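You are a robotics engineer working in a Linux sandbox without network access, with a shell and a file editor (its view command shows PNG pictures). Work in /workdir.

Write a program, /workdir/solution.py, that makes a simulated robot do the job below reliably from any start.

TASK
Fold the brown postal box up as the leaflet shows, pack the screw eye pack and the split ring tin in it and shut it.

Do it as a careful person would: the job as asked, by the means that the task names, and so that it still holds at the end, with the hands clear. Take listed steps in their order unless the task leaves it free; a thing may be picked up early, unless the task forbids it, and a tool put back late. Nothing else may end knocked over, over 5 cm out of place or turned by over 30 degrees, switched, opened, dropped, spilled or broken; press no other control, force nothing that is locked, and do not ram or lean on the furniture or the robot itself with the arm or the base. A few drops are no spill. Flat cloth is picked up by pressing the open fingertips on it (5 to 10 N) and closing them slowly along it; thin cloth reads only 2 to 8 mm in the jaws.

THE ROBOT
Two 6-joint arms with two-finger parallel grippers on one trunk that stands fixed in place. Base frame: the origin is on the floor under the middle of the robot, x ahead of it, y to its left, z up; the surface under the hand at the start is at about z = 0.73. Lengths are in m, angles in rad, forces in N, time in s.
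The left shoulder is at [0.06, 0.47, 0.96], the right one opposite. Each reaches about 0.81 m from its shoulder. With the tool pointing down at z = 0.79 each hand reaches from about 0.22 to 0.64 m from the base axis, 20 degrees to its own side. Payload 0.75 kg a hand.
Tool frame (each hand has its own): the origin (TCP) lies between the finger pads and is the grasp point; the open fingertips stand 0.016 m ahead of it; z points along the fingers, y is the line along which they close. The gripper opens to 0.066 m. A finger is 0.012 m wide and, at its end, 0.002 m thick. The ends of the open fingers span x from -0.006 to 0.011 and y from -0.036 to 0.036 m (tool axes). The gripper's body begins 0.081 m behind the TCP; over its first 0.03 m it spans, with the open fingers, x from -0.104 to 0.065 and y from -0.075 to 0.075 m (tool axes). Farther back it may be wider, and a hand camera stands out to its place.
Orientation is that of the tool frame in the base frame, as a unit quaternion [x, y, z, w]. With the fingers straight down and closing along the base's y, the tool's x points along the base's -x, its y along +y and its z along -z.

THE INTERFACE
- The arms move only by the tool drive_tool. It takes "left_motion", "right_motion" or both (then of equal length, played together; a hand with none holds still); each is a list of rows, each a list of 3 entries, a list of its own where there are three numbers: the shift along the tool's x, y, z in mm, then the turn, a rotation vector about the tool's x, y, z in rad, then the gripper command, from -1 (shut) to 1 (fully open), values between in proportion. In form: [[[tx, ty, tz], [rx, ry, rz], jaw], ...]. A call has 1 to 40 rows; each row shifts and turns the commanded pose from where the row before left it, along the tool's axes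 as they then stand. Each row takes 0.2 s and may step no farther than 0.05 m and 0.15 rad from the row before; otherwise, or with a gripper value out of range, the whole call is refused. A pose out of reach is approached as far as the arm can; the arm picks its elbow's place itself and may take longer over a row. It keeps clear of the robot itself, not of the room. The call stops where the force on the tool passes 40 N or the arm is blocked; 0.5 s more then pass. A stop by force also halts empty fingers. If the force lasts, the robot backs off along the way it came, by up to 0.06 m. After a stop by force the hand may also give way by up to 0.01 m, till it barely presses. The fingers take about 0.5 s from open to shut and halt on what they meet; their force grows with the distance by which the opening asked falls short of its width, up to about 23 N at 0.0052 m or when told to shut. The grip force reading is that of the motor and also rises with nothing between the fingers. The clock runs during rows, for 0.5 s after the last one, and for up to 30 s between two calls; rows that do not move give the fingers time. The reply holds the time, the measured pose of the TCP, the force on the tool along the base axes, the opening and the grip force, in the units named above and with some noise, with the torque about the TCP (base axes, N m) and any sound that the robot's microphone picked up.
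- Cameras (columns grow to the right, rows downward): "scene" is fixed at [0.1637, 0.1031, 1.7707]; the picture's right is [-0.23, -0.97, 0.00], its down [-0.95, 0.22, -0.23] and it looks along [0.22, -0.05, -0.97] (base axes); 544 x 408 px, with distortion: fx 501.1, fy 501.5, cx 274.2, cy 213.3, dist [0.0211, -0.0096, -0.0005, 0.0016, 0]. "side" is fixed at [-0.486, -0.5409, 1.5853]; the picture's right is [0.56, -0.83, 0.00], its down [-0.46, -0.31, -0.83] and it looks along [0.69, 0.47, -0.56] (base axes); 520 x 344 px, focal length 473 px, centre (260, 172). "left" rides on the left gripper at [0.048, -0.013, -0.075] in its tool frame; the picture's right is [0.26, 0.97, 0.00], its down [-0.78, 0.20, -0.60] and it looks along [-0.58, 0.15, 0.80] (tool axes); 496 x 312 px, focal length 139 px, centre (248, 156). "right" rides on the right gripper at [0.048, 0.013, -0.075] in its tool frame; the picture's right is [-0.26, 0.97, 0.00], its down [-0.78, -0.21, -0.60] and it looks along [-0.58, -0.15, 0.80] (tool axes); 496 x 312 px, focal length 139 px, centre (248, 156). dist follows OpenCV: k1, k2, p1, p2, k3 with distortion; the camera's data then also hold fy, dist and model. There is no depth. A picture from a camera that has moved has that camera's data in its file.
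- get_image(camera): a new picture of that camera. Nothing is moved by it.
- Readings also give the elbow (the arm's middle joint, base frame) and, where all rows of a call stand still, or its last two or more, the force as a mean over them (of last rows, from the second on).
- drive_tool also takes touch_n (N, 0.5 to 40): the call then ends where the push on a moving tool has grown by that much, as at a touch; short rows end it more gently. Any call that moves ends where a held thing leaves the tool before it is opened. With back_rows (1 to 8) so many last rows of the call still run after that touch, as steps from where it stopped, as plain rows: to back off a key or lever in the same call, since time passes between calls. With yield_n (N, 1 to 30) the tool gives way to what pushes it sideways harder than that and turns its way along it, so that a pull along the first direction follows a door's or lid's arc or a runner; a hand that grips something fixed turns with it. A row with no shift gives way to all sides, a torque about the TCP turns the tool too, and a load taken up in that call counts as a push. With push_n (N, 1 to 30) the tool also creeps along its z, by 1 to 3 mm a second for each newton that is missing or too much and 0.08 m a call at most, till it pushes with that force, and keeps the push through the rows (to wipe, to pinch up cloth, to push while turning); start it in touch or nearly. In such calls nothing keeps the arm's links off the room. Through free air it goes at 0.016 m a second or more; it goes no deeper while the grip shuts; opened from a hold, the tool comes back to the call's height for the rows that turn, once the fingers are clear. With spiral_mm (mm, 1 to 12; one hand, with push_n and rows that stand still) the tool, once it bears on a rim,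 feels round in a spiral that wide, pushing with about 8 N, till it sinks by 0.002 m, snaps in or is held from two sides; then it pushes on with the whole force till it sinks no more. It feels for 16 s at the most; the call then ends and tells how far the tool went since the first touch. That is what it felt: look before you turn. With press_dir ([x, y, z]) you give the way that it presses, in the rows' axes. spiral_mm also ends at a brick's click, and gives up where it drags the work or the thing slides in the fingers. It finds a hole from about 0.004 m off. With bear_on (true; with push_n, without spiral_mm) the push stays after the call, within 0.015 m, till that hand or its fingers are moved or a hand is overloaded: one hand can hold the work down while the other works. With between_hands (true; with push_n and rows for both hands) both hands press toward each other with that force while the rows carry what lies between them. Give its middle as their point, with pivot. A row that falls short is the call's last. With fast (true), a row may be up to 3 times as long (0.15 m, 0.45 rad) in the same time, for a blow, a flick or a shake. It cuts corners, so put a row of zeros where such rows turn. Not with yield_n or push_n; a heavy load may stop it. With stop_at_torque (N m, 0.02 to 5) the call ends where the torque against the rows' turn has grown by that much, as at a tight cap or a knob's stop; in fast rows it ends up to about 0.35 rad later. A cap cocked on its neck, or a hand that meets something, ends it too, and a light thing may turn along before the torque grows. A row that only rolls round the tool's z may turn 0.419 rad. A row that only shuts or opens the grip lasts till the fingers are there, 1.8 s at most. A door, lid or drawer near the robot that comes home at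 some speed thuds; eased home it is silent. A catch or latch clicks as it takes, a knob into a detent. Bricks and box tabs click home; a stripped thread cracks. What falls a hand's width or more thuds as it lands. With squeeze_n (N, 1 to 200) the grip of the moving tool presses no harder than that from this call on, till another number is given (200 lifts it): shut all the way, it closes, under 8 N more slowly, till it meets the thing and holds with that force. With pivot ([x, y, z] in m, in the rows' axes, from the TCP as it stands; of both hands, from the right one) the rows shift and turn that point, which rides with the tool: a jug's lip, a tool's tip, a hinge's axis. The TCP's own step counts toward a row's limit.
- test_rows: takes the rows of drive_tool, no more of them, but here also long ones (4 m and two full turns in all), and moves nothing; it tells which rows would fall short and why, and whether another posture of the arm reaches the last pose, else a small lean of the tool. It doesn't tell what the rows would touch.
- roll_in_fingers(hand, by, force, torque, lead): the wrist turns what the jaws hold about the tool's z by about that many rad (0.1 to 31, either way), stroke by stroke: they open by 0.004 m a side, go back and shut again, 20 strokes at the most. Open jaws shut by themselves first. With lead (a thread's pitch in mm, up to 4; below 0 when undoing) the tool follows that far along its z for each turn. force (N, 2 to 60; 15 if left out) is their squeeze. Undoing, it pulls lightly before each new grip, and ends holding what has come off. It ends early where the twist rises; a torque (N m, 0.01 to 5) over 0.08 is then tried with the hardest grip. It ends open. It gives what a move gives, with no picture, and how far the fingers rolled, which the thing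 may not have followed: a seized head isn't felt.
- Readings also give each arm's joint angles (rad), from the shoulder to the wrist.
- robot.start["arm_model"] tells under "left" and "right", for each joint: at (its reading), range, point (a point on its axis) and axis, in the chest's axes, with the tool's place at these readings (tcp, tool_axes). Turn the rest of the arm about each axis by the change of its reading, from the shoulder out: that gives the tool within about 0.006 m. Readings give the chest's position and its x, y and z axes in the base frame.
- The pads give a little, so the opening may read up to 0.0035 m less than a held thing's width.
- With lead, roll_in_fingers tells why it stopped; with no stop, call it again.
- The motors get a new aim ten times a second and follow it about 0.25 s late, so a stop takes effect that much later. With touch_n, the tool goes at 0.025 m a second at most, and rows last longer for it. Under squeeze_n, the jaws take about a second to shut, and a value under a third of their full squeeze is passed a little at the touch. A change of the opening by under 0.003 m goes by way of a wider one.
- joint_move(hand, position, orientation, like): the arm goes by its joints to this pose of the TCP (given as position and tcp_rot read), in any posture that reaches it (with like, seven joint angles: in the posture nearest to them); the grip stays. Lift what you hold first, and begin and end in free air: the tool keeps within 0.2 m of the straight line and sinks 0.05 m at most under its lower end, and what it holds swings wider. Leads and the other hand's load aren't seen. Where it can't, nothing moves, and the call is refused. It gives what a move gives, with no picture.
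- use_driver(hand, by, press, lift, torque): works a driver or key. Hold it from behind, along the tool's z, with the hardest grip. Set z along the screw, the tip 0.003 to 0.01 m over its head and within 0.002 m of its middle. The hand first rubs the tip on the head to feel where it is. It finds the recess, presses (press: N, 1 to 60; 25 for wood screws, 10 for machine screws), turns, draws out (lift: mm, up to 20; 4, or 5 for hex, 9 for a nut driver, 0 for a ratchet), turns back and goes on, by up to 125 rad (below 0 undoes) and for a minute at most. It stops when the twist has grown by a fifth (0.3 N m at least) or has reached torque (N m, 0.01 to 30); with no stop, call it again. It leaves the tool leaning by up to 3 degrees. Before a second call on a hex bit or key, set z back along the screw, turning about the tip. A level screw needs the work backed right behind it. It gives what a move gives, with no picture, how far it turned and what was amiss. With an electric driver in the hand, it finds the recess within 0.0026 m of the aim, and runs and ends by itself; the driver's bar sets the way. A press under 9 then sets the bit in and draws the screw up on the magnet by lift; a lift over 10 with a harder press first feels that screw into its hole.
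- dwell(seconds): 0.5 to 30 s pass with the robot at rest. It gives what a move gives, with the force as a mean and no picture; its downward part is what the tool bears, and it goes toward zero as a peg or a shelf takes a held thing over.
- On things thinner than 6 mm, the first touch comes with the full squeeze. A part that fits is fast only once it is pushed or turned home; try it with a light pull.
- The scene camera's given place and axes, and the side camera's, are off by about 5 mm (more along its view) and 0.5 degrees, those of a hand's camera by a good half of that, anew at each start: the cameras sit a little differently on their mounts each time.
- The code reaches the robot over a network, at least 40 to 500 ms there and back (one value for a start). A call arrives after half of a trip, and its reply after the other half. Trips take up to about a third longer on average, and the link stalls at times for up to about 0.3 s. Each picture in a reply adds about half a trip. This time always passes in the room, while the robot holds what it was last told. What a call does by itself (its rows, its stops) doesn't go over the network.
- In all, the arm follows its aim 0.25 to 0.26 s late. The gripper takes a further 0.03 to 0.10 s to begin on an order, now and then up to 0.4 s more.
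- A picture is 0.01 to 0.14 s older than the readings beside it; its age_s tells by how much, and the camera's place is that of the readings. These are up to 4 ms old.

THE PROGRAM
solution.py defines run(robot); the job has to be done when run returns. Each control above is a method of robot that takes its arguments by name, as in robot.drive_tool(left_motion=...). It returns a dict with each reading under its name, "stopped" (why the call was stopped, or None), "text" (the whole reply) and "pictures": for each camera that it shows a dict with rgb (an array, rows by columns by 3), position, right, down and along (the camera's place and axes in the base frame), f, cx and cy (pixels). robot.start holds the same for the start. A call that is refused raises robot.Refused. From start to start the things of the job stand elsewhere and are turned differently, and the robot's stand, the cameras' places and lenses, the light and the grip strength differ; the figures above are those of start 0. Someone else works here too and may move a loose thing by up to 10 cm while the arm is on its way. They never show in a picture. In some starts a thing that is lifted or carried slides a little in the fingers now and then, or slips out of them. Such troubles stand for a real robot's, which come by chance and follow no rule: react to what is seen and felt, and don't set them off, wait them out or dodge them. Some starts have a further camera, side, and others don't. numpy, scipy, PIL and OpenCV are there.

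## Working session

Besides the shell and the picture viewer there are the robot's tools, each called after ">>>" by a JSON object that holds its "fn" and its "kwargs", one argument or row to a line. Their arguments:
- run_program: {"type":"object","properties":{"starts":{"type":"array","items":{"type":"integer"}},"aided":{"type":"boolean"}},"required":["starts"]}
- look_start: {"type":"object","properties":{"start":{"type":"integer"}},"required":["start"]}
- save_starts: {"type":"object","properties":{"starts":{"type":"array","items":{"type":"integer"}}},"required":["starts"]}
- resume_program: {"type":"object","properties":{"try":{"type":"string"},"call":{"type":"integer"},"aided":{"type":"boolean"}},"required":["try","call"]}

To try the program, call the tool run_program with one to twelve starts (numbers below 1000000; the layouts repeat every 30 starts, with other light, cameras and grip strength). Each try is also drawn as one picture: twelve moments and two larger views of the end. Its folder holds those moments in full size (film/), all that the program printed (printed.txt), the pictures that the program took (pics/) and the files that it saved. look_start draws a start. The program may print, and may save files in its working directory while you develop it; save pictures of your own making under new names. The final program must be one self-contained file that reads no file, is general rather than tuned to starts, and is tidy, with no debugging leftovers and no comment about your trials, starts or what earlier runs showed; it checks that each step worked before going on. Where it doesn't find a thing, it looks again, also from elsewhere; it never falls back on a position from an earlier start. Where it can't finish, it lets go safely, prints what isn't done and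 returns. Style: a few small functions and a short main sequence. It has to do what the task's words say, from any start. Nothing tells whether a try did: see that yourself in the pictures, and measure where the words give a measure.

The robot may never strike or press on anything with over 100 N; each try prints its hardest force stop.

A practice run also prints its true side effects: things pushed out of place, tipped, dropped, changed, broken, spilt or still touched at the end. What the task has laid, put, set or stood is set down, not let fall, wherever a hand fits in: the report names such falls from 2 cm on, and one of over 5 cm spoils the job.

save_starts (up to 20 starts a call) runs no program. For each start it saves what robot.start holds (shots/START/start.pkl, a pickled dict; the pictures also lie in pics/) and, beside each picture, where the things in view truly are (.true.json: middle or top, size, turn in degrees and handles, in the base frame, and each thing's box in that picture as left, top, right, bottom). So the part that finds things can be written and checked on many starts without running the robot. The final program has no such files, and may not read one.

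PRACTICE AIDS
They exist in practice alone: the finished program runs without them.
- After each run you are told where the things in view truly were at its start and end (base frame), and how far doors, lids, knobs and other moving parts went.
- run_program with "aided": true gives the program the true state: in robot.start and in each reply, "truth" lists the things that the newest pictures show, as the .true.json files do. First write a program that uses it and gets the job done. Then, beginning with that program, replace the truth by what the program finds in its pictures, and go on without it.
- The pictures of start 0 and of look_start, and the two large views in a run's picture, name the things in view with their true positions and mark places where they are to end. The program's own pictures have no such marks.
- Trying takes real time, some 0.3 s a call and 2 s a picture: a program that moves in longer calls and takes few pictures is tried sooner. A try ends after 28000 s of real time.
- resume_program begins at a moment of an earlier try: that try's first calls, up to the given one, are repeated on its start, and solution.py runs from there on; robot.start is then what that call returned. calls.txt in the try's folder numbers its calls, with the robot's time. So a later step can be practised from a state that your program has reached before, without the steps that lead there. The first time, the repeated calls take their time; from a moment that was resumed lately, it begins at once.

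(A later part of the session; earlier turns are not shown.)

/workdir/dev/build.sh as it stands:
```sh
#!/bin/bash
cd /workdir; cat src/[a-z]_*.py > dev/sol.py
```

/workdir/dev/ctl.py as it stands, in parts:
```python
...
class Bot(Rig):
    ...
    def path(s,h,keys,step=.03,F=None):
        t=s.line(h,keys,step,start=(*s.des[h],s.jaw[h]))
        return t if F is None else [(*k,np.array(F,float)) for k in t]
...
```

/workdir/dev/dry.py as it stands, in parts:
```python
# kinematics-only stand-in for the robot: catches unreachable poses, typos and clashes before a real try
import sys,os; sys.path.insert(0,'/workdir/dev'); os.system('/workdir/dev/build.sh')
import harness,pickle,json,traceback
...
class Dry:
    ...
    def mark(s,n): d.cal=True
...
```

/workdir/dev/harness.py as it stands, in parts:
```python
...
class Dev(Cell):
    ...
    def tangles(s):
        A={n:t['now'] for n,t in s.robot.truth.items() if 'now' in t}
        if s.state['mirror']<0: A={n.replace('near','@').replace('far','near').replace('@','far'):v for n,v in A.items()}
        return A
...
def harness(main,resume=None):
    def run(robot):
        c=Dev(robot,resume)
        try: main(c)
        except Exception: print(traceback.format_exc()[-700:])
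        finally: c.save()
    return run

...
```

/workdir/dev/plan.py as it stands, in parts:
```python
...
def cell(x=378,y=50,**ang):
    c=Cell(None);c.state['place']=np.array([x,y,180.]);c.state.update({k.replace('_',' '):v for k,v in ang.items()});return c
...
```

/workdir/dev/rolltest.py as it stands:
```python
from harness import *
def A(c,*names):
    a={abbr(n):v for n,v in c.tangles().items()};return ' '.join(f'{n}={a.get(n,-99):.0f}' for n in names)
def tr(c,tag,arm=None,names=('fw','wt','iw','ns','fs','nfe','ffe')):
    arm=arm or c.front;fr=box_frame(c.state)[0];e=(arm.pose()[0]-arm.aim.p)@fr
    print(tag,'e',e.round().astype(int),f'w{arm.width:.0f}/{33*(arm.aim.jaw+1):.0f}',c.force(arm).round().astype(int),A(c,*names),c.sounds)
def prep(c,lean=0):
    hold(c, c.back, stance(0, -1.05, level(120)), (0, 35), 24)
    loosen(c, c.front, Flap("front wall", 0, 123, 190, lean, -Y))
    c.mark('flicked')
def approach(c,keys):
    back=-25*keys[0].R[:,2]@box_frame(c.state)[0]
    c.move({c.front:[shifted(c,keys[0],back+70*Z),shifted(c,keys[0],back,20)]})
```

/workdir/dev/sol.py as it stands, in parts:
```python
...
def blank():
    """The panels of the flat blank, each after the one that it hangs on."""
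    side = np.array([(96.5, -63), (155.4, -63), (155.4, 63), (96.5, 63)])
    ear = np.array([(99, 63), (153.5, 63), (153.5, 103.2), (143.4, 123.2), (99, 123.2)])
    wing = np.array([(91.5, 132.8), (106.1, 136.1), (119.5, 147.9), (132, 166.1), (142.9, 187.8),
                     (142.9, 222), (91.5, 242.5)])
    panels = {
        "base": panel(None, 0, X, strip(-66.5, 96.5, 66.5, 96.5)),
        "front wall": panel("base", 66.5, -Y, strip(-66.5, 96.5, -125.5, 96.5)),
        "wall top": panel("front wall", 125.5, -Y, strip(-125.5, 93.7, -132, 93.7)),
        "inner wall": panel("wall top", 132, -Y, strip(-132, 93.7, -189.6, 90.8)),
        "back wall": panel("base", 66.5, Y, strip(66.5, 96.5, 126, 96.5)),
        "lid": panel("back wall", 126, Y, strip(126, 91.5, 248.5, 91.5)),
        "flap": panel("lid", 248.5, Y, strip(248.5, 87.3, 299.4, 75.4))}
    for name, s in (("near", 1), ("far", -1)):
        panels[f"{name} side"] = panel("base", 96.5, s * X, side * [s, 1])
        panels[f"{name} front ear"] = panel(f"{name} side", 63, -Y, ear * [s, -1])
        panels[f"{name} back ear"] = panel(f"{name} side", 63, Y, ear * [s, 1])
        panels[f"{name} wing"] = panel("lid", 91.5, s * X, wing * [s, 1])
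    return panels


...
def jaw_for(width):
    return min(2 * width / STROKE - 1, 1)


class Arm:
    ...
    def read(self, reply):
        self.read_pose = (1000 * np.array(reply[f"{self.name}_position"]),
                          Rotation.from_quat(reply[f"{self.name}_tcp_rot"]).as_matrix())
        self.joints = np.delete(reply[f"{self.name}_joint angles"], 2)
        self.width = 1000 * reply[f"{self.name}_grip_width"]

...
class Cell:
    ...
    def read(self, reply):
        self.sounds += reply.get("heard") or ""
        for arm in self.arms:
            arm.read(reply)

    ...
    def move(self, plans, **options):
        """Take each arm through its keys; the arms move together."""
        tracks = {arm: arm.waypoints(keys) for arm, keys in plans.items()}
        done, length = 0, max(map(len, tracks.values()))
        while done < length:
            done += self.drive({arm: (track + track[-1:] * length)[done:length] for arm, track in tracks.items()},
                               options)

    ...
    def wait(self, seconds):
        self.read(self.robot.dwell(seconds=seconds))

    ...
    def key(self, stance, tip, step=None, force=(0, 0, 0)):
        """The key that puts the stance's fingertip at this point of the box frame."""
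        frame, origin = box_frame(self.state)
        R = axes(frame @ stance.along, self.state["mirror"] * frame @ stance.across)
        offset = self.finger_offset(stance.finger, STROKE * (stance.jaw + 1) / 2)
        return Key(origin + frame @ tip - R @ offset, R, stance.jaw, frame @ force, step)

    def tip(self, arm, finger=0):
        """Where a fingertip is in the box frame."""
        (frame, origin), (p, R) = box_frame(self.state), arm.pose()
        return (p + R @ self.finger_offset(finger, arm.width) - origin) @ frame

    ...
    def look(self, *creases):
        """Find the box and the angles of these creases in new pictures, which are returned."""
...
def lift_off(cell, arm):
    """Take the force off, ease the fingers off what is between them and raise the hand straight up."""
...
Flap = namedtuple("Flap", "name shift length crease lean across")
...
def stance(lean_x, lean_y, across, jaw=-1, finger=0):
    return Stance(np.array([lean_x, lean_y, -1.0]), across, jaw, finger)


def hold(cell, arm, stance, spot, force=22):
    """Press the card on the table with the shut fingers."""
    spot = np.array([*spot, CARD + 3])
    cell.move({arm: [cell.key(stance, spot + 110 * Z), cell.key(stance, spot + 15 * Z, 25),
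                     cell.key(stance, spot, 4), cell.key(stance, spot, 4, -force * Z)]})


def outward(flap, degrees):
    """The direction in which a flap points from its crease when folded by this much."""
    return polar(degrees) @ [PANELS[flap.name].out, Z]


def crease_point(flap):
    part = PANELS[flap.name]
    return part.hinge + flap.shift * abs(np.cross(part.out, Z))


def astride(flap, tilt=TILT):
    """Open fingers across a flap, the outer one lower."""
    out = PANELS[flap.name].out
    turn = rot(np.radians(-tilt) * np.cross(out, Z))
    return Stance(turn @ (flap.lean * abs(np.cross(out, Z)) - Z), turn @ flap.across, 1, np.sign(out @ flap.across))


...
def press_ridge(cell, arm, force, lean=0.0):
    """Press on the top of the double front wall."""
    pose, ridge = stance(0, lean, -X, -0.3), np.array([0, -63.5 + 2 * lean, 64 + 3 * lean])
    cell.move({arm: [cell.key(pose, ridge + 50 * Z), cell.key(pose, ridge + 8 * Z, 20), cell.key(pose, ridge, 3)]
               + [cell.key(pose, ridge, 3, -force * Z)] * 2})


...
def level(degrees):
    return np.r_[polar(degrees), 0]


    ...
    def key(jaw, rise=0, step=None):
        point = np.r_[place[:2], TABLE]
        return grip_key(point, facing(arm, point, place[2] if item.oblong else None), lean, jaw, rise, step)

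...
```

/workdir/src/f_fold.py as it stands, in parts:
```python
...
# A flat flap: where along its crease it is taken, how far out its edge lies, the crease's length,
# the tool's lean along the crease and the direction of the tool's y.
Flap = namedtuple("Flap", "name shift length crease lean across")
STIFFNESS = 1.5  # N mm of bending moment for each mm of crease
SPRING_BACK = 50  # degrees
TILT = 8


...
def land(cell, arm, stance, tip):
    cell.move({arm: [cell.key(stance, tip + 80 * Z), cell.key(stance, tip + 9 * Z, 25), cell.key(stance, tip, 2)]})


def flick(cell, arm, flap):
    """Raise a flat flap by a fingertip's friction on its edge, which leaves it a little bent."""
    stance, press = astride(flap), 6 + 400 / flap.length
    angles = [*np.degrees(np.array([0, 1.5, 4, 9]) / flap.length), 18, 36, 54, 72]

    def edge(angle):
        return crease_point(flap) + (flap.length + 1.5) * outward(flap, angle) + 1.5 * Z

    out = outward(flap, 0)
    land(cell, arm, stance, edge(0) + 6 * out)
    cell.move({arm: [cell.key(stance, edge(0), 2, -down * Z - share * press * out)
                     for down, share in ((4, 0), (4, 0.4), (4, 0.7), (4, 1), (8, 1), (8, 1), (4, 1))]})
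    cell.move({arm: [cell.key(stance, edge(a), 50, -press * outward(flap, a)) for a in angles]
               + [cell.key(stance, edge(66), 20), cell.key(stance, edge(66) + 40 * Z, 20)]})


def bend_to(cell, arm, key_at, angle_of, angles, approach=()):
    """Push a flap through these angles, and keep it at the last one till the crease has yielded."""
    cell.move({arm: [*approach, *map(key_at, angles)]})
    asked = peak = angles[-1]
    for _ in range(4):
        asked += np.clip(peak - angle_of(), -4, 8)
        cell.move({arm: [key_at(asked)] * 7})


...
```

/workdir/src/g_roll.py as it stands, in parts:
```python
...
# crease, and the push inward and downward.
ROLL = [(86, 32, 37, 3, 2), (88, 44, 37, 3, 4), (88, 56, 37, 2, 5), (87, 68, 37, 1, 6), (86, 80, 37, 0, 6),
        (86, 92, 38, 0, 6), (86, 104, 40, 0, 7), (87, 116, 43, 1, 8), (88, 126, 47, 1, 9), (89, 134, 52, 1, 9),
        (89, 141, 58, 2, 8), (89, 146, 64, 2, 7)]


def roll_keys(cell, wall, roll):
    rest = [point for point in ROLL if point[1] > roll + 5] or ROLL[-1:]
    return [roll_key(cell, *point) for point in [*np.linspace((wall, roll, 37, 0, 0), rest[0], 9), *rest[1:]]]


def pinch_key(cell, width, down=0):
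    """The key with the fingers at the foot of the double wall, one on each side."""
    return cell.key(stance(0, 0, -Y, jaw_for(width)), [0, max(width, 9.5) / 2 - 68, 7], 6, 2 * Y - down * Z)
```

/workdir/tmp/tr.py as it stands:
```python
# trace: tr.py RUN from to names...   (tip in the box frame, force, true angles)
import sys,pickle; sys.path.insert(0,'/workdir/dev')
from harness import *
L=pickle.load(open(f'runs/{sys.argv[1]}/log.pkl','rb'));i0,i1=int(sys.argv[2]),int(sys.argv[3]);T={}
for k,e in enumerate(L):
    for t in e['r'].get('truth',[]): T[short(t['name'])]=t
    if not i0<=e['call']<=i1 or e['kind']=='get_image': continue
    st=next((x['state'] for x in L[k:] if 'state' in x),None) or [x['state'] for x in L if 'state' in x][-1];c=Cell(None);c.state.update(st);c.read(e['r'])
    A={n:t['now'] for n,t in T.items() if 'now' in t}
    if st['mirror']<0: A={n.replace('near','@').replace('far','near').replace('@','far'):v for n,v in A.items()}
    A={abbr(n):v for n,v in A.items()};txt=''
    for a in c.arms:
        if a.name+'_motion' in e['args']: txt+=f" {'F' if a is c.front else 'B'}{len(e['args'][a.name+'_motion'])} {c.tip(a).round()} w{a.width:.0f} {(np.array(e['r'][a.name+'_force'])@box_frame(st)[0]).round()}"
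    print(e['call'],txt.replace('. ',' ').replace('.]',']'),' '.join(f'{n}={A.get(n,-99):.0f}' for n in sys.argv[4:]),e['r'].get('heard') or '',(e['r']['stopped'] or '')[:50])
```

```bash
cd /workdir && cat > solution.py <<'EOF'
import sys; sys.path.insert(0,'/workdir/dev')
from rolltest import *
def probe(c,flap,press,tilt,zs,split=False):
    arm=c.front;st=astride(flap,tilt)
    def edge(a): return crease_point(flap)+(flap.length+1.5)*outward(flap,a)+1.5*Z
    def h():
        a=c.tangles();return 59*np.sin(np.radians(a['front wall']))+64*np.sin(np.radians(a['front wall']+a['wall top']+.9*a['inner wall']))
    out=outward(flap,0);top=edge(0)-12*out
    c.move({arm:[c.key(st,top+25*Z),c.key(st,top,6),c.key(st,top,6,-6*Z),c.key(st,top,6,-6*Z),c.key(st,top+9*Z,6),c.key(st,edge(0)+6*out+9*Z,10),c.key(st,edge(0)+6*out,2)]})
    c.move({arm:[c.key(st,edge(0),2,-d*Z-sh*press*out) for d,sh in((4,0),(4,.4),(4,.7),(4,1),(8,1),(8,1),(4,1))]});h0=h();t0=c.tip(arm,st.finger)
    K=[c.key(st,edge(0)+z*Z,20,-press*out) for z in zs]
    for k in([[k] for k in K] if split else [K]): c.move({arm:k})
    r=f'{h0:.1f}>{h():.1f} {(c.tip(arm,st.finger)-t0).round().astype(int)}'
    c.move({arm:[c.key(st,edge(0)+9*Z+10*out,20),c.key(st,edge(0)+30*Z+10*out,20)]});return r
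def main(c):
    hold(c, c.back, stance(0, -1.05, level(120)), (0, 35), 24)
    for lean,press,tilt in((0,9,8),(0,13,8),(-.5,9,8),(.4,9,8),(0,9,20),(0,9,0)):
        f=Flap("front wall", 0, 123, 190, lean, -Y)
        print(lean,press,tilt,' | '.join(probe(c,f,press,tilt,*v) for v in(((0,1.5,4,9),),((0,0,0,0,.5,1,1.5,2,3,5,9),),((0,2,5,9),True))))
        c.look()
run=harness(main,('048_start0',7))
EOF
python3 dev/dry.py 0
```

```text
dry ok 239 s
```

>>> {"fn": "resume_program", "kwargs": {
  "try": "048_start0",
  "call": 224,
  "aided": true
}}

```text
start 0: the program ran to its end; ended at 718 s after 103 calls; force stops 0; side effects: post box is still touched; picture: runs/054_start0/film.png
truly, at the start (base frame, m): brown postal box middle [0.361, 0.002, 0.731], turned 156.0 degrees; screw eye pack middle [0.524, 0.358, 0.738], turned -108.0 degrees; brown postal box inside top [0.36, 0.0, 0.733], turned 156.0 degrees; split ring tin middle [0.426, -0.312, 0.738], turned 93.0 degrees; brown postal box wall top middle [0.414, 0.12, 0.731], turned to -0.0 degrees (shut 90.0, open 0.0); brown postal box inner wall middle [0.427, 0.149, 0.731], turned to -0.0 degrees (shut 90.0, open 0.0); brown postal box front wall middle [0.4, 0.09, 0.731], turned to -0.0 degrees (shut 90.0, open 0.0); brown postal box left lid wing middle [0.387, -0.219, 0.731], turned to 0.0 degrees (shut 90.0, open 0.0); brown postal box left back ear middle [0.438, -0.134, 0.731], turned to 0.0 degrees (shut 90.0, open 0.0); brown postal box right front ear middle [0.284, 0.138, 0.731], turned to -0.0 degrees (shut 90.0, open 0.0); brown postal box lid middle [0.284, -0.169, 0.731], turned to -0.0 degrees (shut 90.0, open 0.0); brown postal box back wall middle [0.321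, -0.086, 0.731], turned to -0.0 degrees (shut 90.0, open 0.0); brown postal box lid flap middle [0.249, -0.248, 0.731], turned to -0.0 degrees (shut 90.0, open 0.0); brown postal box left front ear middle [0.514, 0.035, 0.731], turned to -0.0 degrees (shut 90.0, open 0.0); brown postal box right side middle [0.246, 0.053, 0.731], turned to -0.0 degrees (shut 90.0, open 0.0); brown postal box left side middle [0.476, -0.05, 0.731], turned to -0.0 degrees (shut 90.0, open 0.0)
truly, at the end (base frame, m): brown postal box middle [0.386, 0.008, 0.731], turned 176.0 degrees; screw eye pack middle [0.411, 0.486, 0.738], turned -178.0 degrees; brown postal box inside top [0.386, 0.006, 0.733], turned 176.0 degrees; split ring tin middle [0.422, -0.476, 0.738], turned 69.0 degrees; brown postal box inner wall middle [0.396, 0.169, 0.731], turned to 0.0 degrees (shut 90.0, open 0.0); brown postal box wall top middle [0.394, 0.137, 0.732], turned to -0.0 degrees (shut 90.0, open 0.0); brown postal box back wall middle [0.38, -0.088, 0.731], turned to 0.1 degrees (shut 90.0, open 0.0); brown postal box right back ear middle [0.316, -0.052, 0.76], turned to 88.1 degrees (shut 90.0, open 0.0); brown postal box left back ear middle [0.45, -0.062, 0.762], turned to 86.1 degrees (shut 90.0, open 0.0); brown postal box front wall middle [0.392, 0.104, 0.731], turned to -0.0 degrees (shut 90.0, open 0.0); brown postal box right side middle [0.291, 0.014, 0.761], turned to 91.7 degrees (shut 90.0, open 0.0); brown postal box left side middle [0.483, 0.002, 0.761], turned to 88.7 degrees (shut 90.0, open 0.0); brown postal box right front ear middle [0.324, 0.077, 0.76], turned to 86.6 degrees (shut 90.0, open 0.0); brown postal box left front ear middle [0.458, 0.068, 0.762], turned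 to 86.7 degrees (shut 90.0, open 0.0); brown postal box lid middle [0.375, -0.179, 0.732], turned to -0.1 degrees (shut 90.0, open 0.0); brown postal box right lid wing middle [0.261, -0.175, 0.732], turned to 0.2 degrees (shut 90.0, open 0.0)
truly, parts that move: brown postal box wall top turns from 90 (shut) to 0 (open) degrees: -0 at the start, -0.1 to 3.7 on the way, -0 at the end; brown postal box inner wall turns from 90 (shut) to 0 (open) degrees: -0 at the start, -0 to 3.5 on the way, 0 at the end; brown postal box front wall turns from 90 (shut) to 0 (open) degrees: -0 at the start, -0 to 3.2 on the way, -0 at the end; brown postal box left lid wing turns from 90 (shut) to 0 (open) degrees: 0 at the start, 0 to 0.1 on the way, 0.1 at the end; brown postal box left back ear turns from 90 (shut) to 0 (open) degrees: 0 at the start, 0 to 86.3 on the way, 86.1 at the end; brown postal box right front ear turns from 90 (shut) to 0 (open) degrees: -0 at the start, -0 to 86.8 on the way, 86.6 at the end; brown postal box lid turns from 90 (shut) to 0 (open) degrees: -0 at the start, -0.1 to -0 on the way, -0.1 at the end; brown postal box back wall turns from 90 (shut) to 0 (open) degrees: -0 at the start, -0 to 0.1 on the way, 0.1 at the end
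0 9 8 0.0>11.4 [-2  2 12] | 0.0>12.0 [-3  2 12] | 0.0>10.1 [ 0  1 10]
0 13 8 0.0>11.6 [-1  2 12] | 0.0>12.1 [-1  3 12] | 0.0>12.9 [-2  3 13]
-0.5 9 8 0.0>7.6 [1 0 7] | 0.0>9.8 [ 0  2 10] | 0.0>9.5 [ 0  1 10]
0.4 9 8 0.0>8.8 [0 0 9] | 0.0>9.7 [-1  1 10] | 0.0>10.6 [-2  2 11]
0 9 20 0.0>9.3 [-1  1  9] | 0.0>10.8 [-1  1 11] | -0.0>10.6 [ 0  1 11]
0 9 0 -0.0>-0.0 [ 1  6 13] | 0.0>0.0 [ 5 12 14] | 0.0>0.0 [-4  4 15]
```

```bash
cd /workdir && sed -i "s/{A.get(n,-99):.0f}' for n in sys.argv/{A.get(n,-99):.1f}' for n in sys.argv/" tmp/tr.py && python3 tmp/tr.py 053_start0 226 244 fw wt iw
```

```text
226  F13 [   1 -160    8] w66 [-2  1  3] fw=0.0 wt=-0.0 iw=0.0  
227  F9 [   2 -157    4] w66 [  3 -14   6] fw=-0.0 wt=-0.0 iw=0.0  
228  F12 [  2 -84 160] w66 [ 1 -0 -5] fw=0.3 wt=-0.2 iw=0.0  
231  F11 [  -1 -164    7] w66 [-1 -0  3] fw=0.3 wt=-0.2 iw=-0.2  
232  F9 [   3 -156    5] w66 [  8 -16   5] fw=0.2 wt=-0.2 iw=-0.2  
233  F12 [  1 -82 160] w66 [ 0 -1 -6] fw=0.3 wt=-0.3 iw=-0.2  
236  F11 [  -1 -162    9] w66 [-0  2  4] fw=0.3 wt=-0.3 iw=-0.3  
237  F10 [   4 -156    5] w66 [  9 -16   4] fw=0.3 wt=-0.3 iw=-0.3  
238  F12 [  2 -83 161] w66 [ 1 -1 -5] fw=0.4 wt=-0.2 iw=-0.3  
241  F11 [  -0 -162    8] w66 [-1  2  4] fw=0.4 wt=-0.2 iw=-0.1  
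242  F10 [   2 -157    4] w66 [  5 -14   6] fw=0.4 wt=-0.2 iw=-0.1  
243  F12 [  2 -82 160] w66 [ 0 -0 -6] fw=23.8 wt=0.7 iw=0.3  
```

```bash
cd /workdir && python3 - <<'EOF'
s=open('src/f_fold.py').read()
a=s.index('def flick(');b=s.index('def bend_to')
s=s[:a]+'''def flick(cell, arm, flap):
    """Raise a flat flap by a fingertip's friction on its edge, which leaves it a little bent."""
    stance, press, out = astride(flap, flap.tilt), 6 + 400 / flap.length, outward(flap, 0)

    def edge(angle):
        return crease_point(flap) + (flap.length + 1.5) * outward(flap, angle) + 1.5 * Z

    land(cell, arm, stance, edge(0) + 6 * out)
    cell.move({arm: [cell.key(stance, edge(0), 2, -down * Z - share * press * out)
                     for down, share in ((4, 0), (4, 0.4), (4, 0.7), (4, 1), (8, 1), (8, 1), (4, 1))]})
    cell.move({arm: [cell.key(stance, edge(0) + rise * Z, 20, -press * out) for rise in (0, 1.5, 4, 8)]})
    cell.move({arm: [cell.key(stance, edge(a), 50, -press * outward(flap, a)) for a in (12, 24, 40, 56, 72)]
               + [cell.key(stance, edge(66), 20), cell.key(stance, edge(66) + 40 * Z, 20)]})


'''+s[b:]
s=s.replace('''# the tool's lean along the crease and the direction of the tool's y.
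Flap = namedtuple("Flap", "name shift length crease lean across")
''','''# the tool's lean along the crease, the direction of the tool's y and its tilt for the flick.
TILT = 8
Flap = namedtuple("Flap", "name shift length crease lean across tilt", defaults=[TILT])
''').replace('SPRING_BACK = 50  # degrees\nTILT = 8\n','SPRING_BACK = 50  # degrees\n')
open('src/f_fold.py','w').write(s)
s=open('src/g_roll.py').read()
a=s.index('ROLL = ');b=s.index('def roll_keys')
s=s[:a]+'''ROLL = [(86, 32, 37, 3, 2), (88, 44, 37, 3, 4), (88, 56, 37, 2, 5), (87, 68, 37, 1, 6), (86, 80, 37, 0, 6),
        (86, 92, 38, 0, 6), (86, 104, 39, 0, 6), (87, 116, 41, 1, 6), (88, 128, 43, 2, 6), (89, 140, 45, 3, 6),
        (89, 150, 48, 3, 5)]
FOOT = 15  # the height at which the double wall is pinched


'''+s[b:]
s=s.replace("- 68, 7], 6, 2 * Y - down * Z)","- 68, FOOT], 6, 3 * Y - down * Z)")
s+='''def slide_down(cell, arm):
    """Bring the fingertips down the inner wall to where they have the leverage to pinch it home."""
    for _ in range(6):
        excess = cell.tip(arm)[2] - FOOT
        if excess < 2:
            return
        cell.move({arm: [arm.aim._replace(p=arm.aim.p - min(excess, 4) * Z)] * 2})


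'''
open('src/g_roll.py','w').write(s)
EOF
sed -i 's/lean, -Y))/lean, -Y, 18))/' dev/rolltest.py
cat >> dev/rolltest.py <<'EOF'
def whole(c):
    prep(c);F=c.front;e=c.state['front wall']
    keys=roll_keys(c,.85*e,.37*e);approach(c,keys)
    c.move({F:keys+keys[-1:]});tr(c,f'down z{c.tip(F)[2]:.0f}')
    slide_down(c,F);tr(c,f'slid z{c.tip(F)[2]:.0f}');c.mark('slid')
    finish(c)
def finish(c):
    F=c.front
    c.move({F:[pinch_key(c,w,-1) for w in (26,18,10,0,0,0)]},squeeze_n=200)
    tr(c,'pinch');c.mark('pinch')
    c.move({F:[pinch_key(c,0,16)]*3});tr(c,'push')
    c.move({F:[pinch_key(c,0,16)]*4},squeeze_n=12);tr(c,'soft')
    c.move({F:[pinch_key(c,14,8)]*3});tr(c,'14')
    c.move({F:[pinch_key(c,26)]*3});tr(c,'26')
    lift_off(c,F);tr(c,'off');c.mark('off')
    if c.sounds.count('click')<2: press_ridge(c,F,24);tr(c,'ridge')
EOF
cat > solution.py <<'EOF'
import sys; sys.path.insert(0,'/workdir/dev')
from rolltest import *
run=harness(whole,('048_start0',7))
EOF
python3 dev/dry.py 0
```

```text
dry ok 43 s
```

>>> {"fn": "resume_program", "kwargs": {
  "try": "048_start0",
  "call": 224,
  "aided": true
}}

```text
start 0: the program ran to its end; ended at 554 s after 24 calls; force stops 0; side effects: post box is still touched; post box inner is still touched; picture: runs/055_start0/film.png
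truly, at the start (base frame, m): brown postal box middle [0.361, 0.002, 0.731], turned 156.0 degrees; screw eye pack middle [0.524, 0.358, 0.738], turned -108.0 degrees; brown postal box inside top [0.36, 0.0, 0.733], turned 156.0 degrees; split ring tin middle [0.426, -0.312, 0.738], turned 93.0 degrees; brown postal box wall top middle [0.414, 0.12, 0.731], turned to -0.0 degrees (shut 90.0, open 0.0); brown postal box inner wall middle [0.427, 0.149, 0.731], turned to -0.0 degrees (shut 90.0, open 0.0); brown postal box front wall middle [0.4, 0.09, 0.731], turned to -0.0 degrees (shut 90.0, open 0.0); brown postal box left lid wing middle [0.387, -0.219, 0.731], turned to 0.0 degrees (shut 90.0, open 0.0); brown postal box left back ear middle [0.438, -0.134, 0.731], turned to 0.0 degrees (shut 90.0, open 0.0); brown postal box right front ear middle [0.284, 0.138, 0.731], turned to -0.0 degrees (shut 90.0, open 0.0); brown postal box lid middle [0.284, -0.169, 0.731], turned to -0.0 degrees (shut 90.0, open 0.0); brown postal box back wall middle [0.321, -0.086, 0.731], turned to -0.0 degrees (shut 90.0, open 0.0); brown postal box lid flap middle [0.249, -0.248, 0.731], turned to -0.0 degrees (shut 90.0, open 0.0); brown postal box left front ear middle [0.514, 0.035, 0.731], turned to -0.0 degrees (shut 90.0, open 0.0); brown postal box right side middle [0.246, 0.053, 0.731], turned to -0.0 degrees (shut 90.0, open 0.0); brown postal box left side middle [0.476, -0.05, 0.731], turned to -0.0 degrees (shut 90.0, open 0.0)
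truly, at the end (base frame, m): brown postal box middle [0.384, 0.02, 0.731], turned 179.0 degrees; screw eye pack middle [0.411, 0.486, 0.738], turned -178.0 degrees; brown postal box inside top [0.384, 0.019, 0.733], turned 179.0 degrees; split ring tin middle [0.422, -0.476, 0.738], turned 69.0 degrees; brown postal box inner wall middle [0.385, 0.095, 0.788], turned to 58.2 degrees (shut 90.0, open 0.0); brown postal box wall top middle [0.386, 0.124, 0.779], turned to 61.6 degrees (shut 90.0, open 0.0); brown postal box back wall middle [0.382, -0.076, 0.732], turned to 0.3 degrees (shut 90.0, open 0.0); brown postal box front wall middle [0.385, 0.106, 0.754], turned to 49.1 degrees (shut 90.0, open 0.0); brown postal box right back ear middle [0.316, -0.043, 0.761], turned to 88.0 degrees (shut 90.0, open 0.0); brown postal box left back ear middle [0.45, -0.046, 0.761], turned to 86.1 degrees (shut 90.0, open 0.0); brown postal box left front ear middle [0.452, 0.084, 0.761], turned to 87.6 degrees (shut 90.0, open 0.0); brown postal box right front ear middle [0.318, 0.086, 0.761], turned to 87.6 degrees (shut 90.0, open 0.0); brown postal box right side middle [0.288, 0.022, 0.761], turned to 90.5 degrees (shut 90.0, open 0.0); brown postal box left side middle [0.48, 0.019, 0.761], turned to 90.5 degrees (shut 90.0, open 0.0); brown postal box lid middle [0.381, -0.167, 0.732], turned to -0.3 degrees (shut 90.0, open 0.0); brown postal box right lid wing middle [0.267, -0.168, 0.732], turned to 0.3 degrees (shut 90.0, open 0.0)
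truly, parts that move: brown postal box wall top turns from 90 (shut) to 0 (open) degrees: -0 at the start, -0 to 98 on the way, 61.6 at the end; brown postal box inner wall turns from 90 (shut) to 0 (open) degrees: -0 at the start, -0 to 90.8 on the way, 58.2 at the end; brown postal box front wall turns from 90 (shut) to 0 (open) degrees: -0 at the start, -0 to 90.4 on the way, 49.1 at the end; brown postal box left lid wing turns from 90 (shut) to 0 (open) degrees: 0 at the start, 0 to 0.1 on the way, 0.1 at the end; brown postal box left back ear turns from 90 (shut) to 0 (open) degrees: 0 at the start, 0 to 86.3 on the way, 86.1 at the end; brown postal box right front ear turns from 90 (shut) to 0 (open) degrees: -0 at the start, -0 to 90 on the way, 87.6 at the end; brown postal box lid turns from 90 (shut) to 0 (open) degrees: -0 at the start, -0.3 to -0 on the way, -0.3 at the end; brown postal box back wall turns from 90 (shut) to 0 (open) degrees: -0 at the start, -0 to 0.3 on the way, 0.3 at the end
down z22 e [1 3 1] w35/34 [-3 -1  9] fw=90 wt=98 iw=48 ns=90 fs=90 nfe=90 ffe=90 
slid z15 e [1 4 1] w34/34 [-1 -2  8] fw=90 wt=98 iw=53 ns=90 fs=90 nfe=90 ffe=90 
pinch e [ 1  7 -1] w20/0 [ -7   6 -11] fw=89 wt=84 iw=82 ns=90 fs=90 nfe=90 ffe=90 
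push e [ 1  6 -1] w18/0 [-4  1 15] fw=89 wt=79 iw=90 ns=90 fs=90 nfe=90 ffe=90 
soft e [ 1  6 -1] w18/0 [-3  0 14] fw=89 wt=79 iw=90 ns=90 fs=90 nfe=90 ffe=90 
14 e [ 1  3 -1] w18/14 [-3  2  9] fw=89 wt=78 iw=91 ns=90 fs=90 nfe=90 ffe=90 
26 e [ 7  2 -1] w26/26 [ 2 -4 -5] fw=90 wt=79 iw=82 ns=90 fs=90 nfe=90 ffe=90 
off e [3 3 1] w34/34 [ 2 -1 -6] fw=51 wt=55 iw=51 ns=90 fs=89 nfe=87 ffe=87 
ridge e [-2  1 -2] w23/23 [-5  7 21] fw=49 wt=62 iw=58 ns=90 fs=90 nfe=88 ffe=88
```

```bash
cd /workdir && cat runs/055_start0/log.txt
```

```text
  look 231 [384.  20. 179.] off [ 1.  -4.2  0.7] fw=-0/1 iw=2
  look 237 [384.  19. 179.] off [ 1.5 -4.3  1.1] fw=23/22 iw=0
MARK flicked call 237 t 525
MARK slid call 241 t 537
MARK pinch call 242 t 540
MARK off call 247 t 548
```

```bash
cd /workdir && sed -i "s/{a.get(n,-99):.0f}' for n in names/{a.get(n,-99):.1f}' for n in names/; s/names=('fw','wt','iw','ns','fs','nfe','ffe')/names=('fw','wt','iw')/" dev/rolltest.py && cat > solution.py <<'EOF'
import sys; sys.path.insert(0,'/workdir/dev')
from rolltest import *
def main(c):
    F=c.front;print('grip',c.robot.last[F.name+'_grasp_force'])
    def k(fy=0,fz=0,tilt=0,fx=0):
        t=c.tip(F);return c.key(stance(0,np.tan(np.radians(tilt)),-Y,-1),[0,F.width/2-68,FOOT],6,np.array([fx,fy,fz]))
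    c.wait(3);tr(c,'wait')
    for a in((0,0),(-4,0),(8,0),(0,0,-5),(0,0,5),(0,0),(0,8),(0,-14),(0,8),(0,-14),(0,8),(0,-14),(0,0,0,5),(0,0,0,-5),(0,0)):
        c.move({F:[k(*a)]*2});tr(c,a)
run=harness(main,('055_start0','pinch'))
EOF
python3 dev/dry.py 0
```

```text
dry ok 28 s
```

>>> {"fn": "resume_program", "kwargs": {
  "try": "055_start0",
  "call": 242,
  "aided": true
}}

```text
start 0: the program ran to its end; ended at 566 s after 16 calls; force stops 0; side effects: post box is still touched; post box front is still touched; post box inner is still touched; picture: runs/056_start0/film.png
truly, at the start (base frame, m): brown postal box middle [0.361, 0.002, 0.731], turned 156.0 degrees; screw eye pack middle [0.524, 0.358, 0.738], turned -108.0 degrees; brown postal box inside top [0.36, 0.0, 0.733], turned 156.0 degrees; split ring tin middle [0.426, -0.312, 0.738], turned 93.0 degrees; brown postal box wall top middle [0.414, 0.12, 0.731], turned to -0.0 degrees (shut 90.0, open 0.0); brown postal box inner wall middle [0.427, 0.149, 0.731], turned to -0.0 degrees (shut 90.0, open 0.0); brown postal box front wall middle [0.4, 0.09, 0.731], turned to -0.0 degrees (shut 90.0, open 0.0); brown postal box left lid wing middle [0.387, -0.219, 0.731], turned to 0.0 degrees (shut 90.0, open 0.0); brown postal box left back ear middle [0.438, -0.134, 0.731], turned to 0.0 degrees (shut 90.0, open 0.0); brown postal box right front ear middle [0.284, 0.138, 0.731], turned to -0.0 degrees (shut 90.0, open 0.0); brown postal box lid middle [0.284, -0.169, 0.731], turned to -0.0 degrees (shut 90.0, open 0.0); brown postal box back wall middle [0.321, -0.086, 0.731], turned to -0.0 degrees (shut 90.0, open 0.0); brown postal box lid flap middle [0.249,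 -0.248, 0.731], turned to -0.0 degrees (shut 90.0, open 0.0); brown postal box left front ear middle [0.514, 0.035, 0.731], turned to -0.0 degrees (shut 90.0, open 0.0); brown postal box right side middle [0.246, 0.053, 0.731], turned to -0.0 degrees (shut 90.0, open 0.0); brown postal box left side middle [0.476, -0.05, 0.731], turned to -0.0 degrees (shut 90.0, open 0.0)
truly, at the end (base frame, m): brown postal box middle [0.384, 0.021, 0.731], turned 179.0 degrees; screw eye pack middle [0.411, 0.486, 0.738], turned -178.0 degrees; brown postal box inside top [0.384, 0.019, 0.733], turned 179.0 degrees; split ring tin middle [0.422, -0.476, 0.738], turned 69.0 degrees; brown postal box front wall middle [0.385, 0.087, 0.761], turned to 89.7 degrees (shut 90.0, open 0.0); brown postal box inner wall middle [0.385, 0.081, 0.763], turned to 101.7 degrees (shut 90.0, open 0.0); brown postal box wall top middle [0.385, 0.084, 0.791], turned to 78.6 degrees (shut 90.0, open 0.0); brown postal box back wall middle [0.383, -0.075, 0.732], turned to 0.2 degrees (shut 90.0, open 0.0); brown postal box left front ear middle [0.452, 0.083, 0.761], turned to 89.6 degrees (shut 90.0, open 0.0); brown postal box right front ear middle [0.318, 0.085, 0.761], turned to 89.6 degrees (shut 90.0, open 0.0); brown postal box right back ear middle [0.316, -0.042, 0.761], turned to 88.1 degrees (shut 90.0, open 0.0); brown postal box left back ear middle [0.45, -0.045, 0.761], turned to 86.1 degrees (shut 90.0, open 0.0); brown postal box right side middle [0.287, 0.022, 0.761], turned to 90.0 degrees (shut 90.0, open 0.0); brown postal box left side middle [0.481, 0.019, 0.761], turned to 89.6 degrees (shut 90.0, open 0.0); brown postal box lid middle [0.381, -0.166, 0.732], turned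 to -0.2 degrees (shut 90.0, open 0.0); brown postal box right lid wing middle [0.268, -0.168, 0.732], turned to 0.3 degrees (shut 90.0, open 0.0)
truly, parts that move: brown postal box wall top turns from 90 (shut) to 0 (open) degrees: -0 at the start, -0 to 98 on the way, 78.6 at the end; brown postal box inner wall turns from 90 (shut) to 0 (open) degrees: -0 at the start, -0 to 109 on the way, 101.7 at the end; brown postal box front wall turns from 90 (shut) to 0 (open) degrees: -0 at the start, -0 to 90.4 on the way, 89.7 at the end; brown postal box left lid wing turns from 90 (shut) to 0 (open) degrees: 0 at the start, 0 to 0.1 on the way, 0.1 at the end; brown postal box left back ear turns from 90 (shut) to 0 (open) degrees: 0 at the start, 0 to 86.3 on the way, 86.1 at the end; brown postal box right front ear turns from 90 (shut) to 0 (open) degrees: -0 at the start, -0 to 90 on the way, 89.6 at the end; brown postal box lid turns from 90 (shut) to 0 (open) degrees: -0 at the start, -0.2 to -0 on the way, -0.2 at the end; brown postal box back wall turns from 90 (shut) to 0 (open) degrees: -0 at the start, -0 to 0.8 on the way, 0.2 at the end
grip 18.6
wait e [1 5 0] w13/0 [-8  6 -6] fw=90.4 wt=69.7 iw=104.3 
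(0, 0) e [ 1  0 -1] w9/0 [  9 -11   4] fw=89.9 wt=71.1 iw=109.0 
(-4, 0) e [1 3 0] w9/0 [-7 14  3] fw=89.9 wt=71.5 iw=108.6 
(8, 0) e [ 1  4 -1] w9/0 [-9  2 -6] fw=90.2 wt=72.0 iw=108.1 
(0, 0, -5) e [1 3 0] w9/0 [ 2 -4 -1] fw=90.3 wt=74.4 iw=105.8 
(0, 0, 5) e [1 3 0] w9/0 [-10  14  -7] fw=89.8 wt=74.0 iw=106.2 
(0, 0) e [2 2 1] w8/0 [ 8 -9  3] fw=89.8 wt=76.3 iw=104.0 
(0, 8) e [2 2 2] w8/0 [  5  -5 -12] fw=89.8 wt=76.1 iw=104.2 
(0, -14) e [1 2 1] w8/0 [ 0  1 18] fw=89.8 wt=76.8 iw=103.5 
(0, 8) e [2 2 0] w8/0 [  1   1 -12] fw=89.8 wt=77.0 iw=103.2 
(0, -14) e [2 2 1] w8/0 [ 1 -2 16] fw=89.8 wt=77.4 iw=102.9 
(0, 8) e [2 2 0] w8/0 [  2  -2 -12] fw=89.7 wt=77.8 iw=102.6 
(0, -14) e [2 2 1] w8/0 [ 3 -2 16] fw=89.7 wt=78.2 iw=102.1 
(0, 0, 0, 5) e [2 2 1] w8/0 [-9  5  4] fw=89.7 wt=78.6 iw=101.8 
(0, 0, 0, -5) e [2 2 1] w8/0 [ 4  1 -7] fw=89.7 wt=78.6 iw=101.7 
(0, 0) e [2 2 1] w8/0 [-1  2 -9] fw=89.7 wt=78.6 iw=101.7
```

```bash
cd /workdir && cat > solution.py <<'EOF'
import sys; sys.path.insert(0,'/workdir/dev')
from rolltest import *
def main(c):
    F=c.front
    def k(tilt=0,down=0,w=0):
        return c.key(stance(0,np.tan(np.radians(tilt)),-Y,jaw_for(w)),[0,max(F.width,w)/2-68,FOOT],6,2*Y-down*Z)
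    for i in range(8):
        c.move({F:[k(-4),k(-4),k(4),k(4),k()]});tr(c,'rock')
        if F.width<10.5: break
    for i in range(4):
        c.move({F:[k(t,8) for t in(-6,-6,0,6,6,0)]});tr(c,'rock8')
    c.move({F:[k(t,8) for t in(-6,-6,0,6,6,0)]},squeeze_n=10);tr(c,'soft')
    c.move({F:[k(0,4,14)]*3},squeeze_n=200);tr(c,'14')
    c.move({F:[k(0,0,26)]*3});tr(c,'26')
    lift_off(c,F);tr(c,'off');c.mark('off')
    if c.sounds.count('click')<2: press_ridge(c,F,24);tr(c,'ridge')
run=harness(main,('055_start0','pinch'))
EOF
python3 dev/dry.py 0
```

```text
dry ok 18 s
```

>>> {"fn": "resume_program", "kwargs": {
  "try": "055_start0",
  "call": 242,
  "aided": true
}}

```text
start 0: the program ran to its end; ended at 556 s after 9 calls; force stops 0; side effects: post box is still touched; picture: runs/057_start0/film.png
truly, at the start (base frame, m): brown postal box middle [0.361, 0.002, 0.731], turned 156.0 degrees; screw eye pack middle [0.524, 0.358, 0.738], turned -108.0 degrees; brown postal box inside top [0.36, 0.0, 0.733], turned 156.0 degrees; split ring tin middle [0.426, -0.312, 0.738], turned 93.0 degrees; brown postal box wall top middle [0.414, 0.12, 0.731], turned to -0.0 degrees (shut 90.0, open 0.0); brown postal box inner wall middle [0.427, 0.149, 0.731], turned to -0.0 degrees (shut 90.0, open 0.0); brown postal box front wall middle [0.4, 0.09, 0.731], turned to -0.0 degrees (shut 90.0, open 0.0); brown postal box left lid wing middle [0.387, -0.219, 0.731], turned to 0.0 degrees (shut 90.0, open 0.0); brown postal box left back ear middle [0.438, -0.134, 0.731], turned to 0.0 degrees (shut 90.0, open 0.0); brown postal box right front ear middle [0.284, 0.138, 0.731], turned to -0.0 degrees (shut 90.0, open 0.0); brown postal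 box lid middle [0.284, -0.169, 0.731], turned to -0.0 degrees (shut 90.0, open 0.0); brown postal box back wall middle [0.321, -0.086, 0.731], turned to -0.0 degrees (shut 90.0, open 0.0); brown postal box lid flap middle [0.249, -0.248, 0.731], turned to -0.0 degrees (shut 90.0, open 0.0); brown postal box left front ear middle [0.514, 0.035, 0.731], turned to -0.0 degrees (shut 90.0, open 0.0); brown postal box right side middle [0.246, 0.053, 0.731], turned to -0.0 degrees (shut 90.0, open 0.0); brown postal box left side middle [0.476, -0.05, 0.731], turned to -0.0 degrees (shut 90.0, open 0.0)
truly, at the end (base frame, m): brown postal box middle [0.384, 0.02, 0.731], turned 179.0 degrees; screw eye pack middle [0.411, 0.486, 0.738], turned -178.0 degrees; brown postal box inside top [0.384, 0.019, 0.733], turned 179.0 degrees; split ring tin middle [0.422, -0.476, 0.738], turned 69.0 degrees; brown postal box back wall middle [0.382, -0.076, 0.732], turned to 0.2 degrees (shut 90.0, open 0.0); brown postal box right back ear middle [0.316, -0.043, 0.761], turned to 88.1 degrees (shut 90.0, open 0.0); brown postal box left back ear middle [0.45, -0.046, 0.761], turned to 86.1 degrees (shut 90.0, open 0.0); brown postal box wall top middle [0.385, 0.084, 0.791], turned to 80.4 degrees (shut 90.0, open 0.0); brown postal box inner wall middle [0.385, 0.08, 0.763], turned to 98.8 degrees (shut 90.0, open 0.0); brown postal box right side middle [0.287, 0.022, 0.761], turned to 90.0 degrees (shut 90.0, open 0.0); brown postal box left side middle [0.481, 0.019, 0.761], turned to 89.5 degrees (shut 90.0, open 0.0); brown postal box front wall middle [0.385, 0.087, 0.761], turned to 89.6 degrees (shut 90.0, open 0.0); brown postal box lid middle [0.381, -0.167, 0.732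], turned to -0.2 degrees (shut 90.0, open 0.0); brown postal box right lid wing middle [0.267, -0.168, 0.732], turned to 0.3 degrees (shut 90.0, open 0.0); brown postal box left lid wing middle [0.494, -0.172, 0.732], turned to 0.1 degrees (shut 90.0, open 0.0); brown postal box lid flap middle [0.379, -0.253, 0.732], turned to 0.1 degrees (shut 90.0, open 0.0)
truly, parts that move: brown postal box wall top turns from 90 (shut) to 0 (open) degrees: -0 at the start, -0 to 84.4 on the way, 80.4 at the end; brown postal box inner wall turns from 90 (shut) to 0 (open) degrees: -0 at the start, -0 to 105.8 on the way, 98.8 at the end; brown postal box front wall turns from 90 (shut) to 0 (open) degrees: -0 at the start, -0 to 90.1 on the way, 89.6 at the end; brown postal box left lid wing turns from 90 (shut) to 0 (open) degrees: 0 at the start, 0 to 0.1 on the way, 0.1 at the end; brown postal box left back ear turns from 90 (shut) to 0 (open) degrees: 0 at the start, 0 to 86.1 on the way, 86.1 at the end; brown postal box right front ear turns from 90 (shut) to 0 (open) degrees: -0 at the start, -0 to -0 on the way, -0 at the end; brown postal box lid turns from 90 (shut) to 0 (open) degrees: -0 at the start, -0.2 to -0 on the way, -0.2 at the end; brown postal box back wall turns from 90 (shut) to 0 (open) degrees: -0 at the start, -0 to 0.2 on the way, 0.2 at the end
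rock e [ 0 -3  1] w8/0 [ 10 -16   7] fw=90.1 wt=74.4 iw=105.8 
rock8 e [ 1  3 -1] w9/0 [ 4 -8  6] fw=89.7 wt=79.7 iw=100.6 click, click
rock8 e [ 1  3 -2] w9/0 [ 4 -7  6] fw=89.7 wt=79.8 iw=100.6 click, click
rock8 e [ 1  2 -3] w9/0 [ 4 -6  2] fw=89.7 wt=79.9 iw=100.5 click, click
rock8 e [ 1  2 -4] w8/0 [ 3 -7  4] fw=89.7 wt=79.9 iw=100.4 click, click
soft e [ 1  3 -3] w9/0 [ 3 -5  3] fw=89.7 wt=80.0 iw=100.4 click, click
14 e [ 6  1 -6] w14/14 [ 3 -6  3] fw=89.6 wt=80.4 iw=98.8 click, click
26 e [3 3 2] w27/26 [  6 -10  -4] fw=89.6 wt=80.4 iw=98.8 click, click
off e [ 4  3 -1] w35/35 [ 0  0 -4] fw=89.6 wt=80.4 iw=98.8 click, click
```

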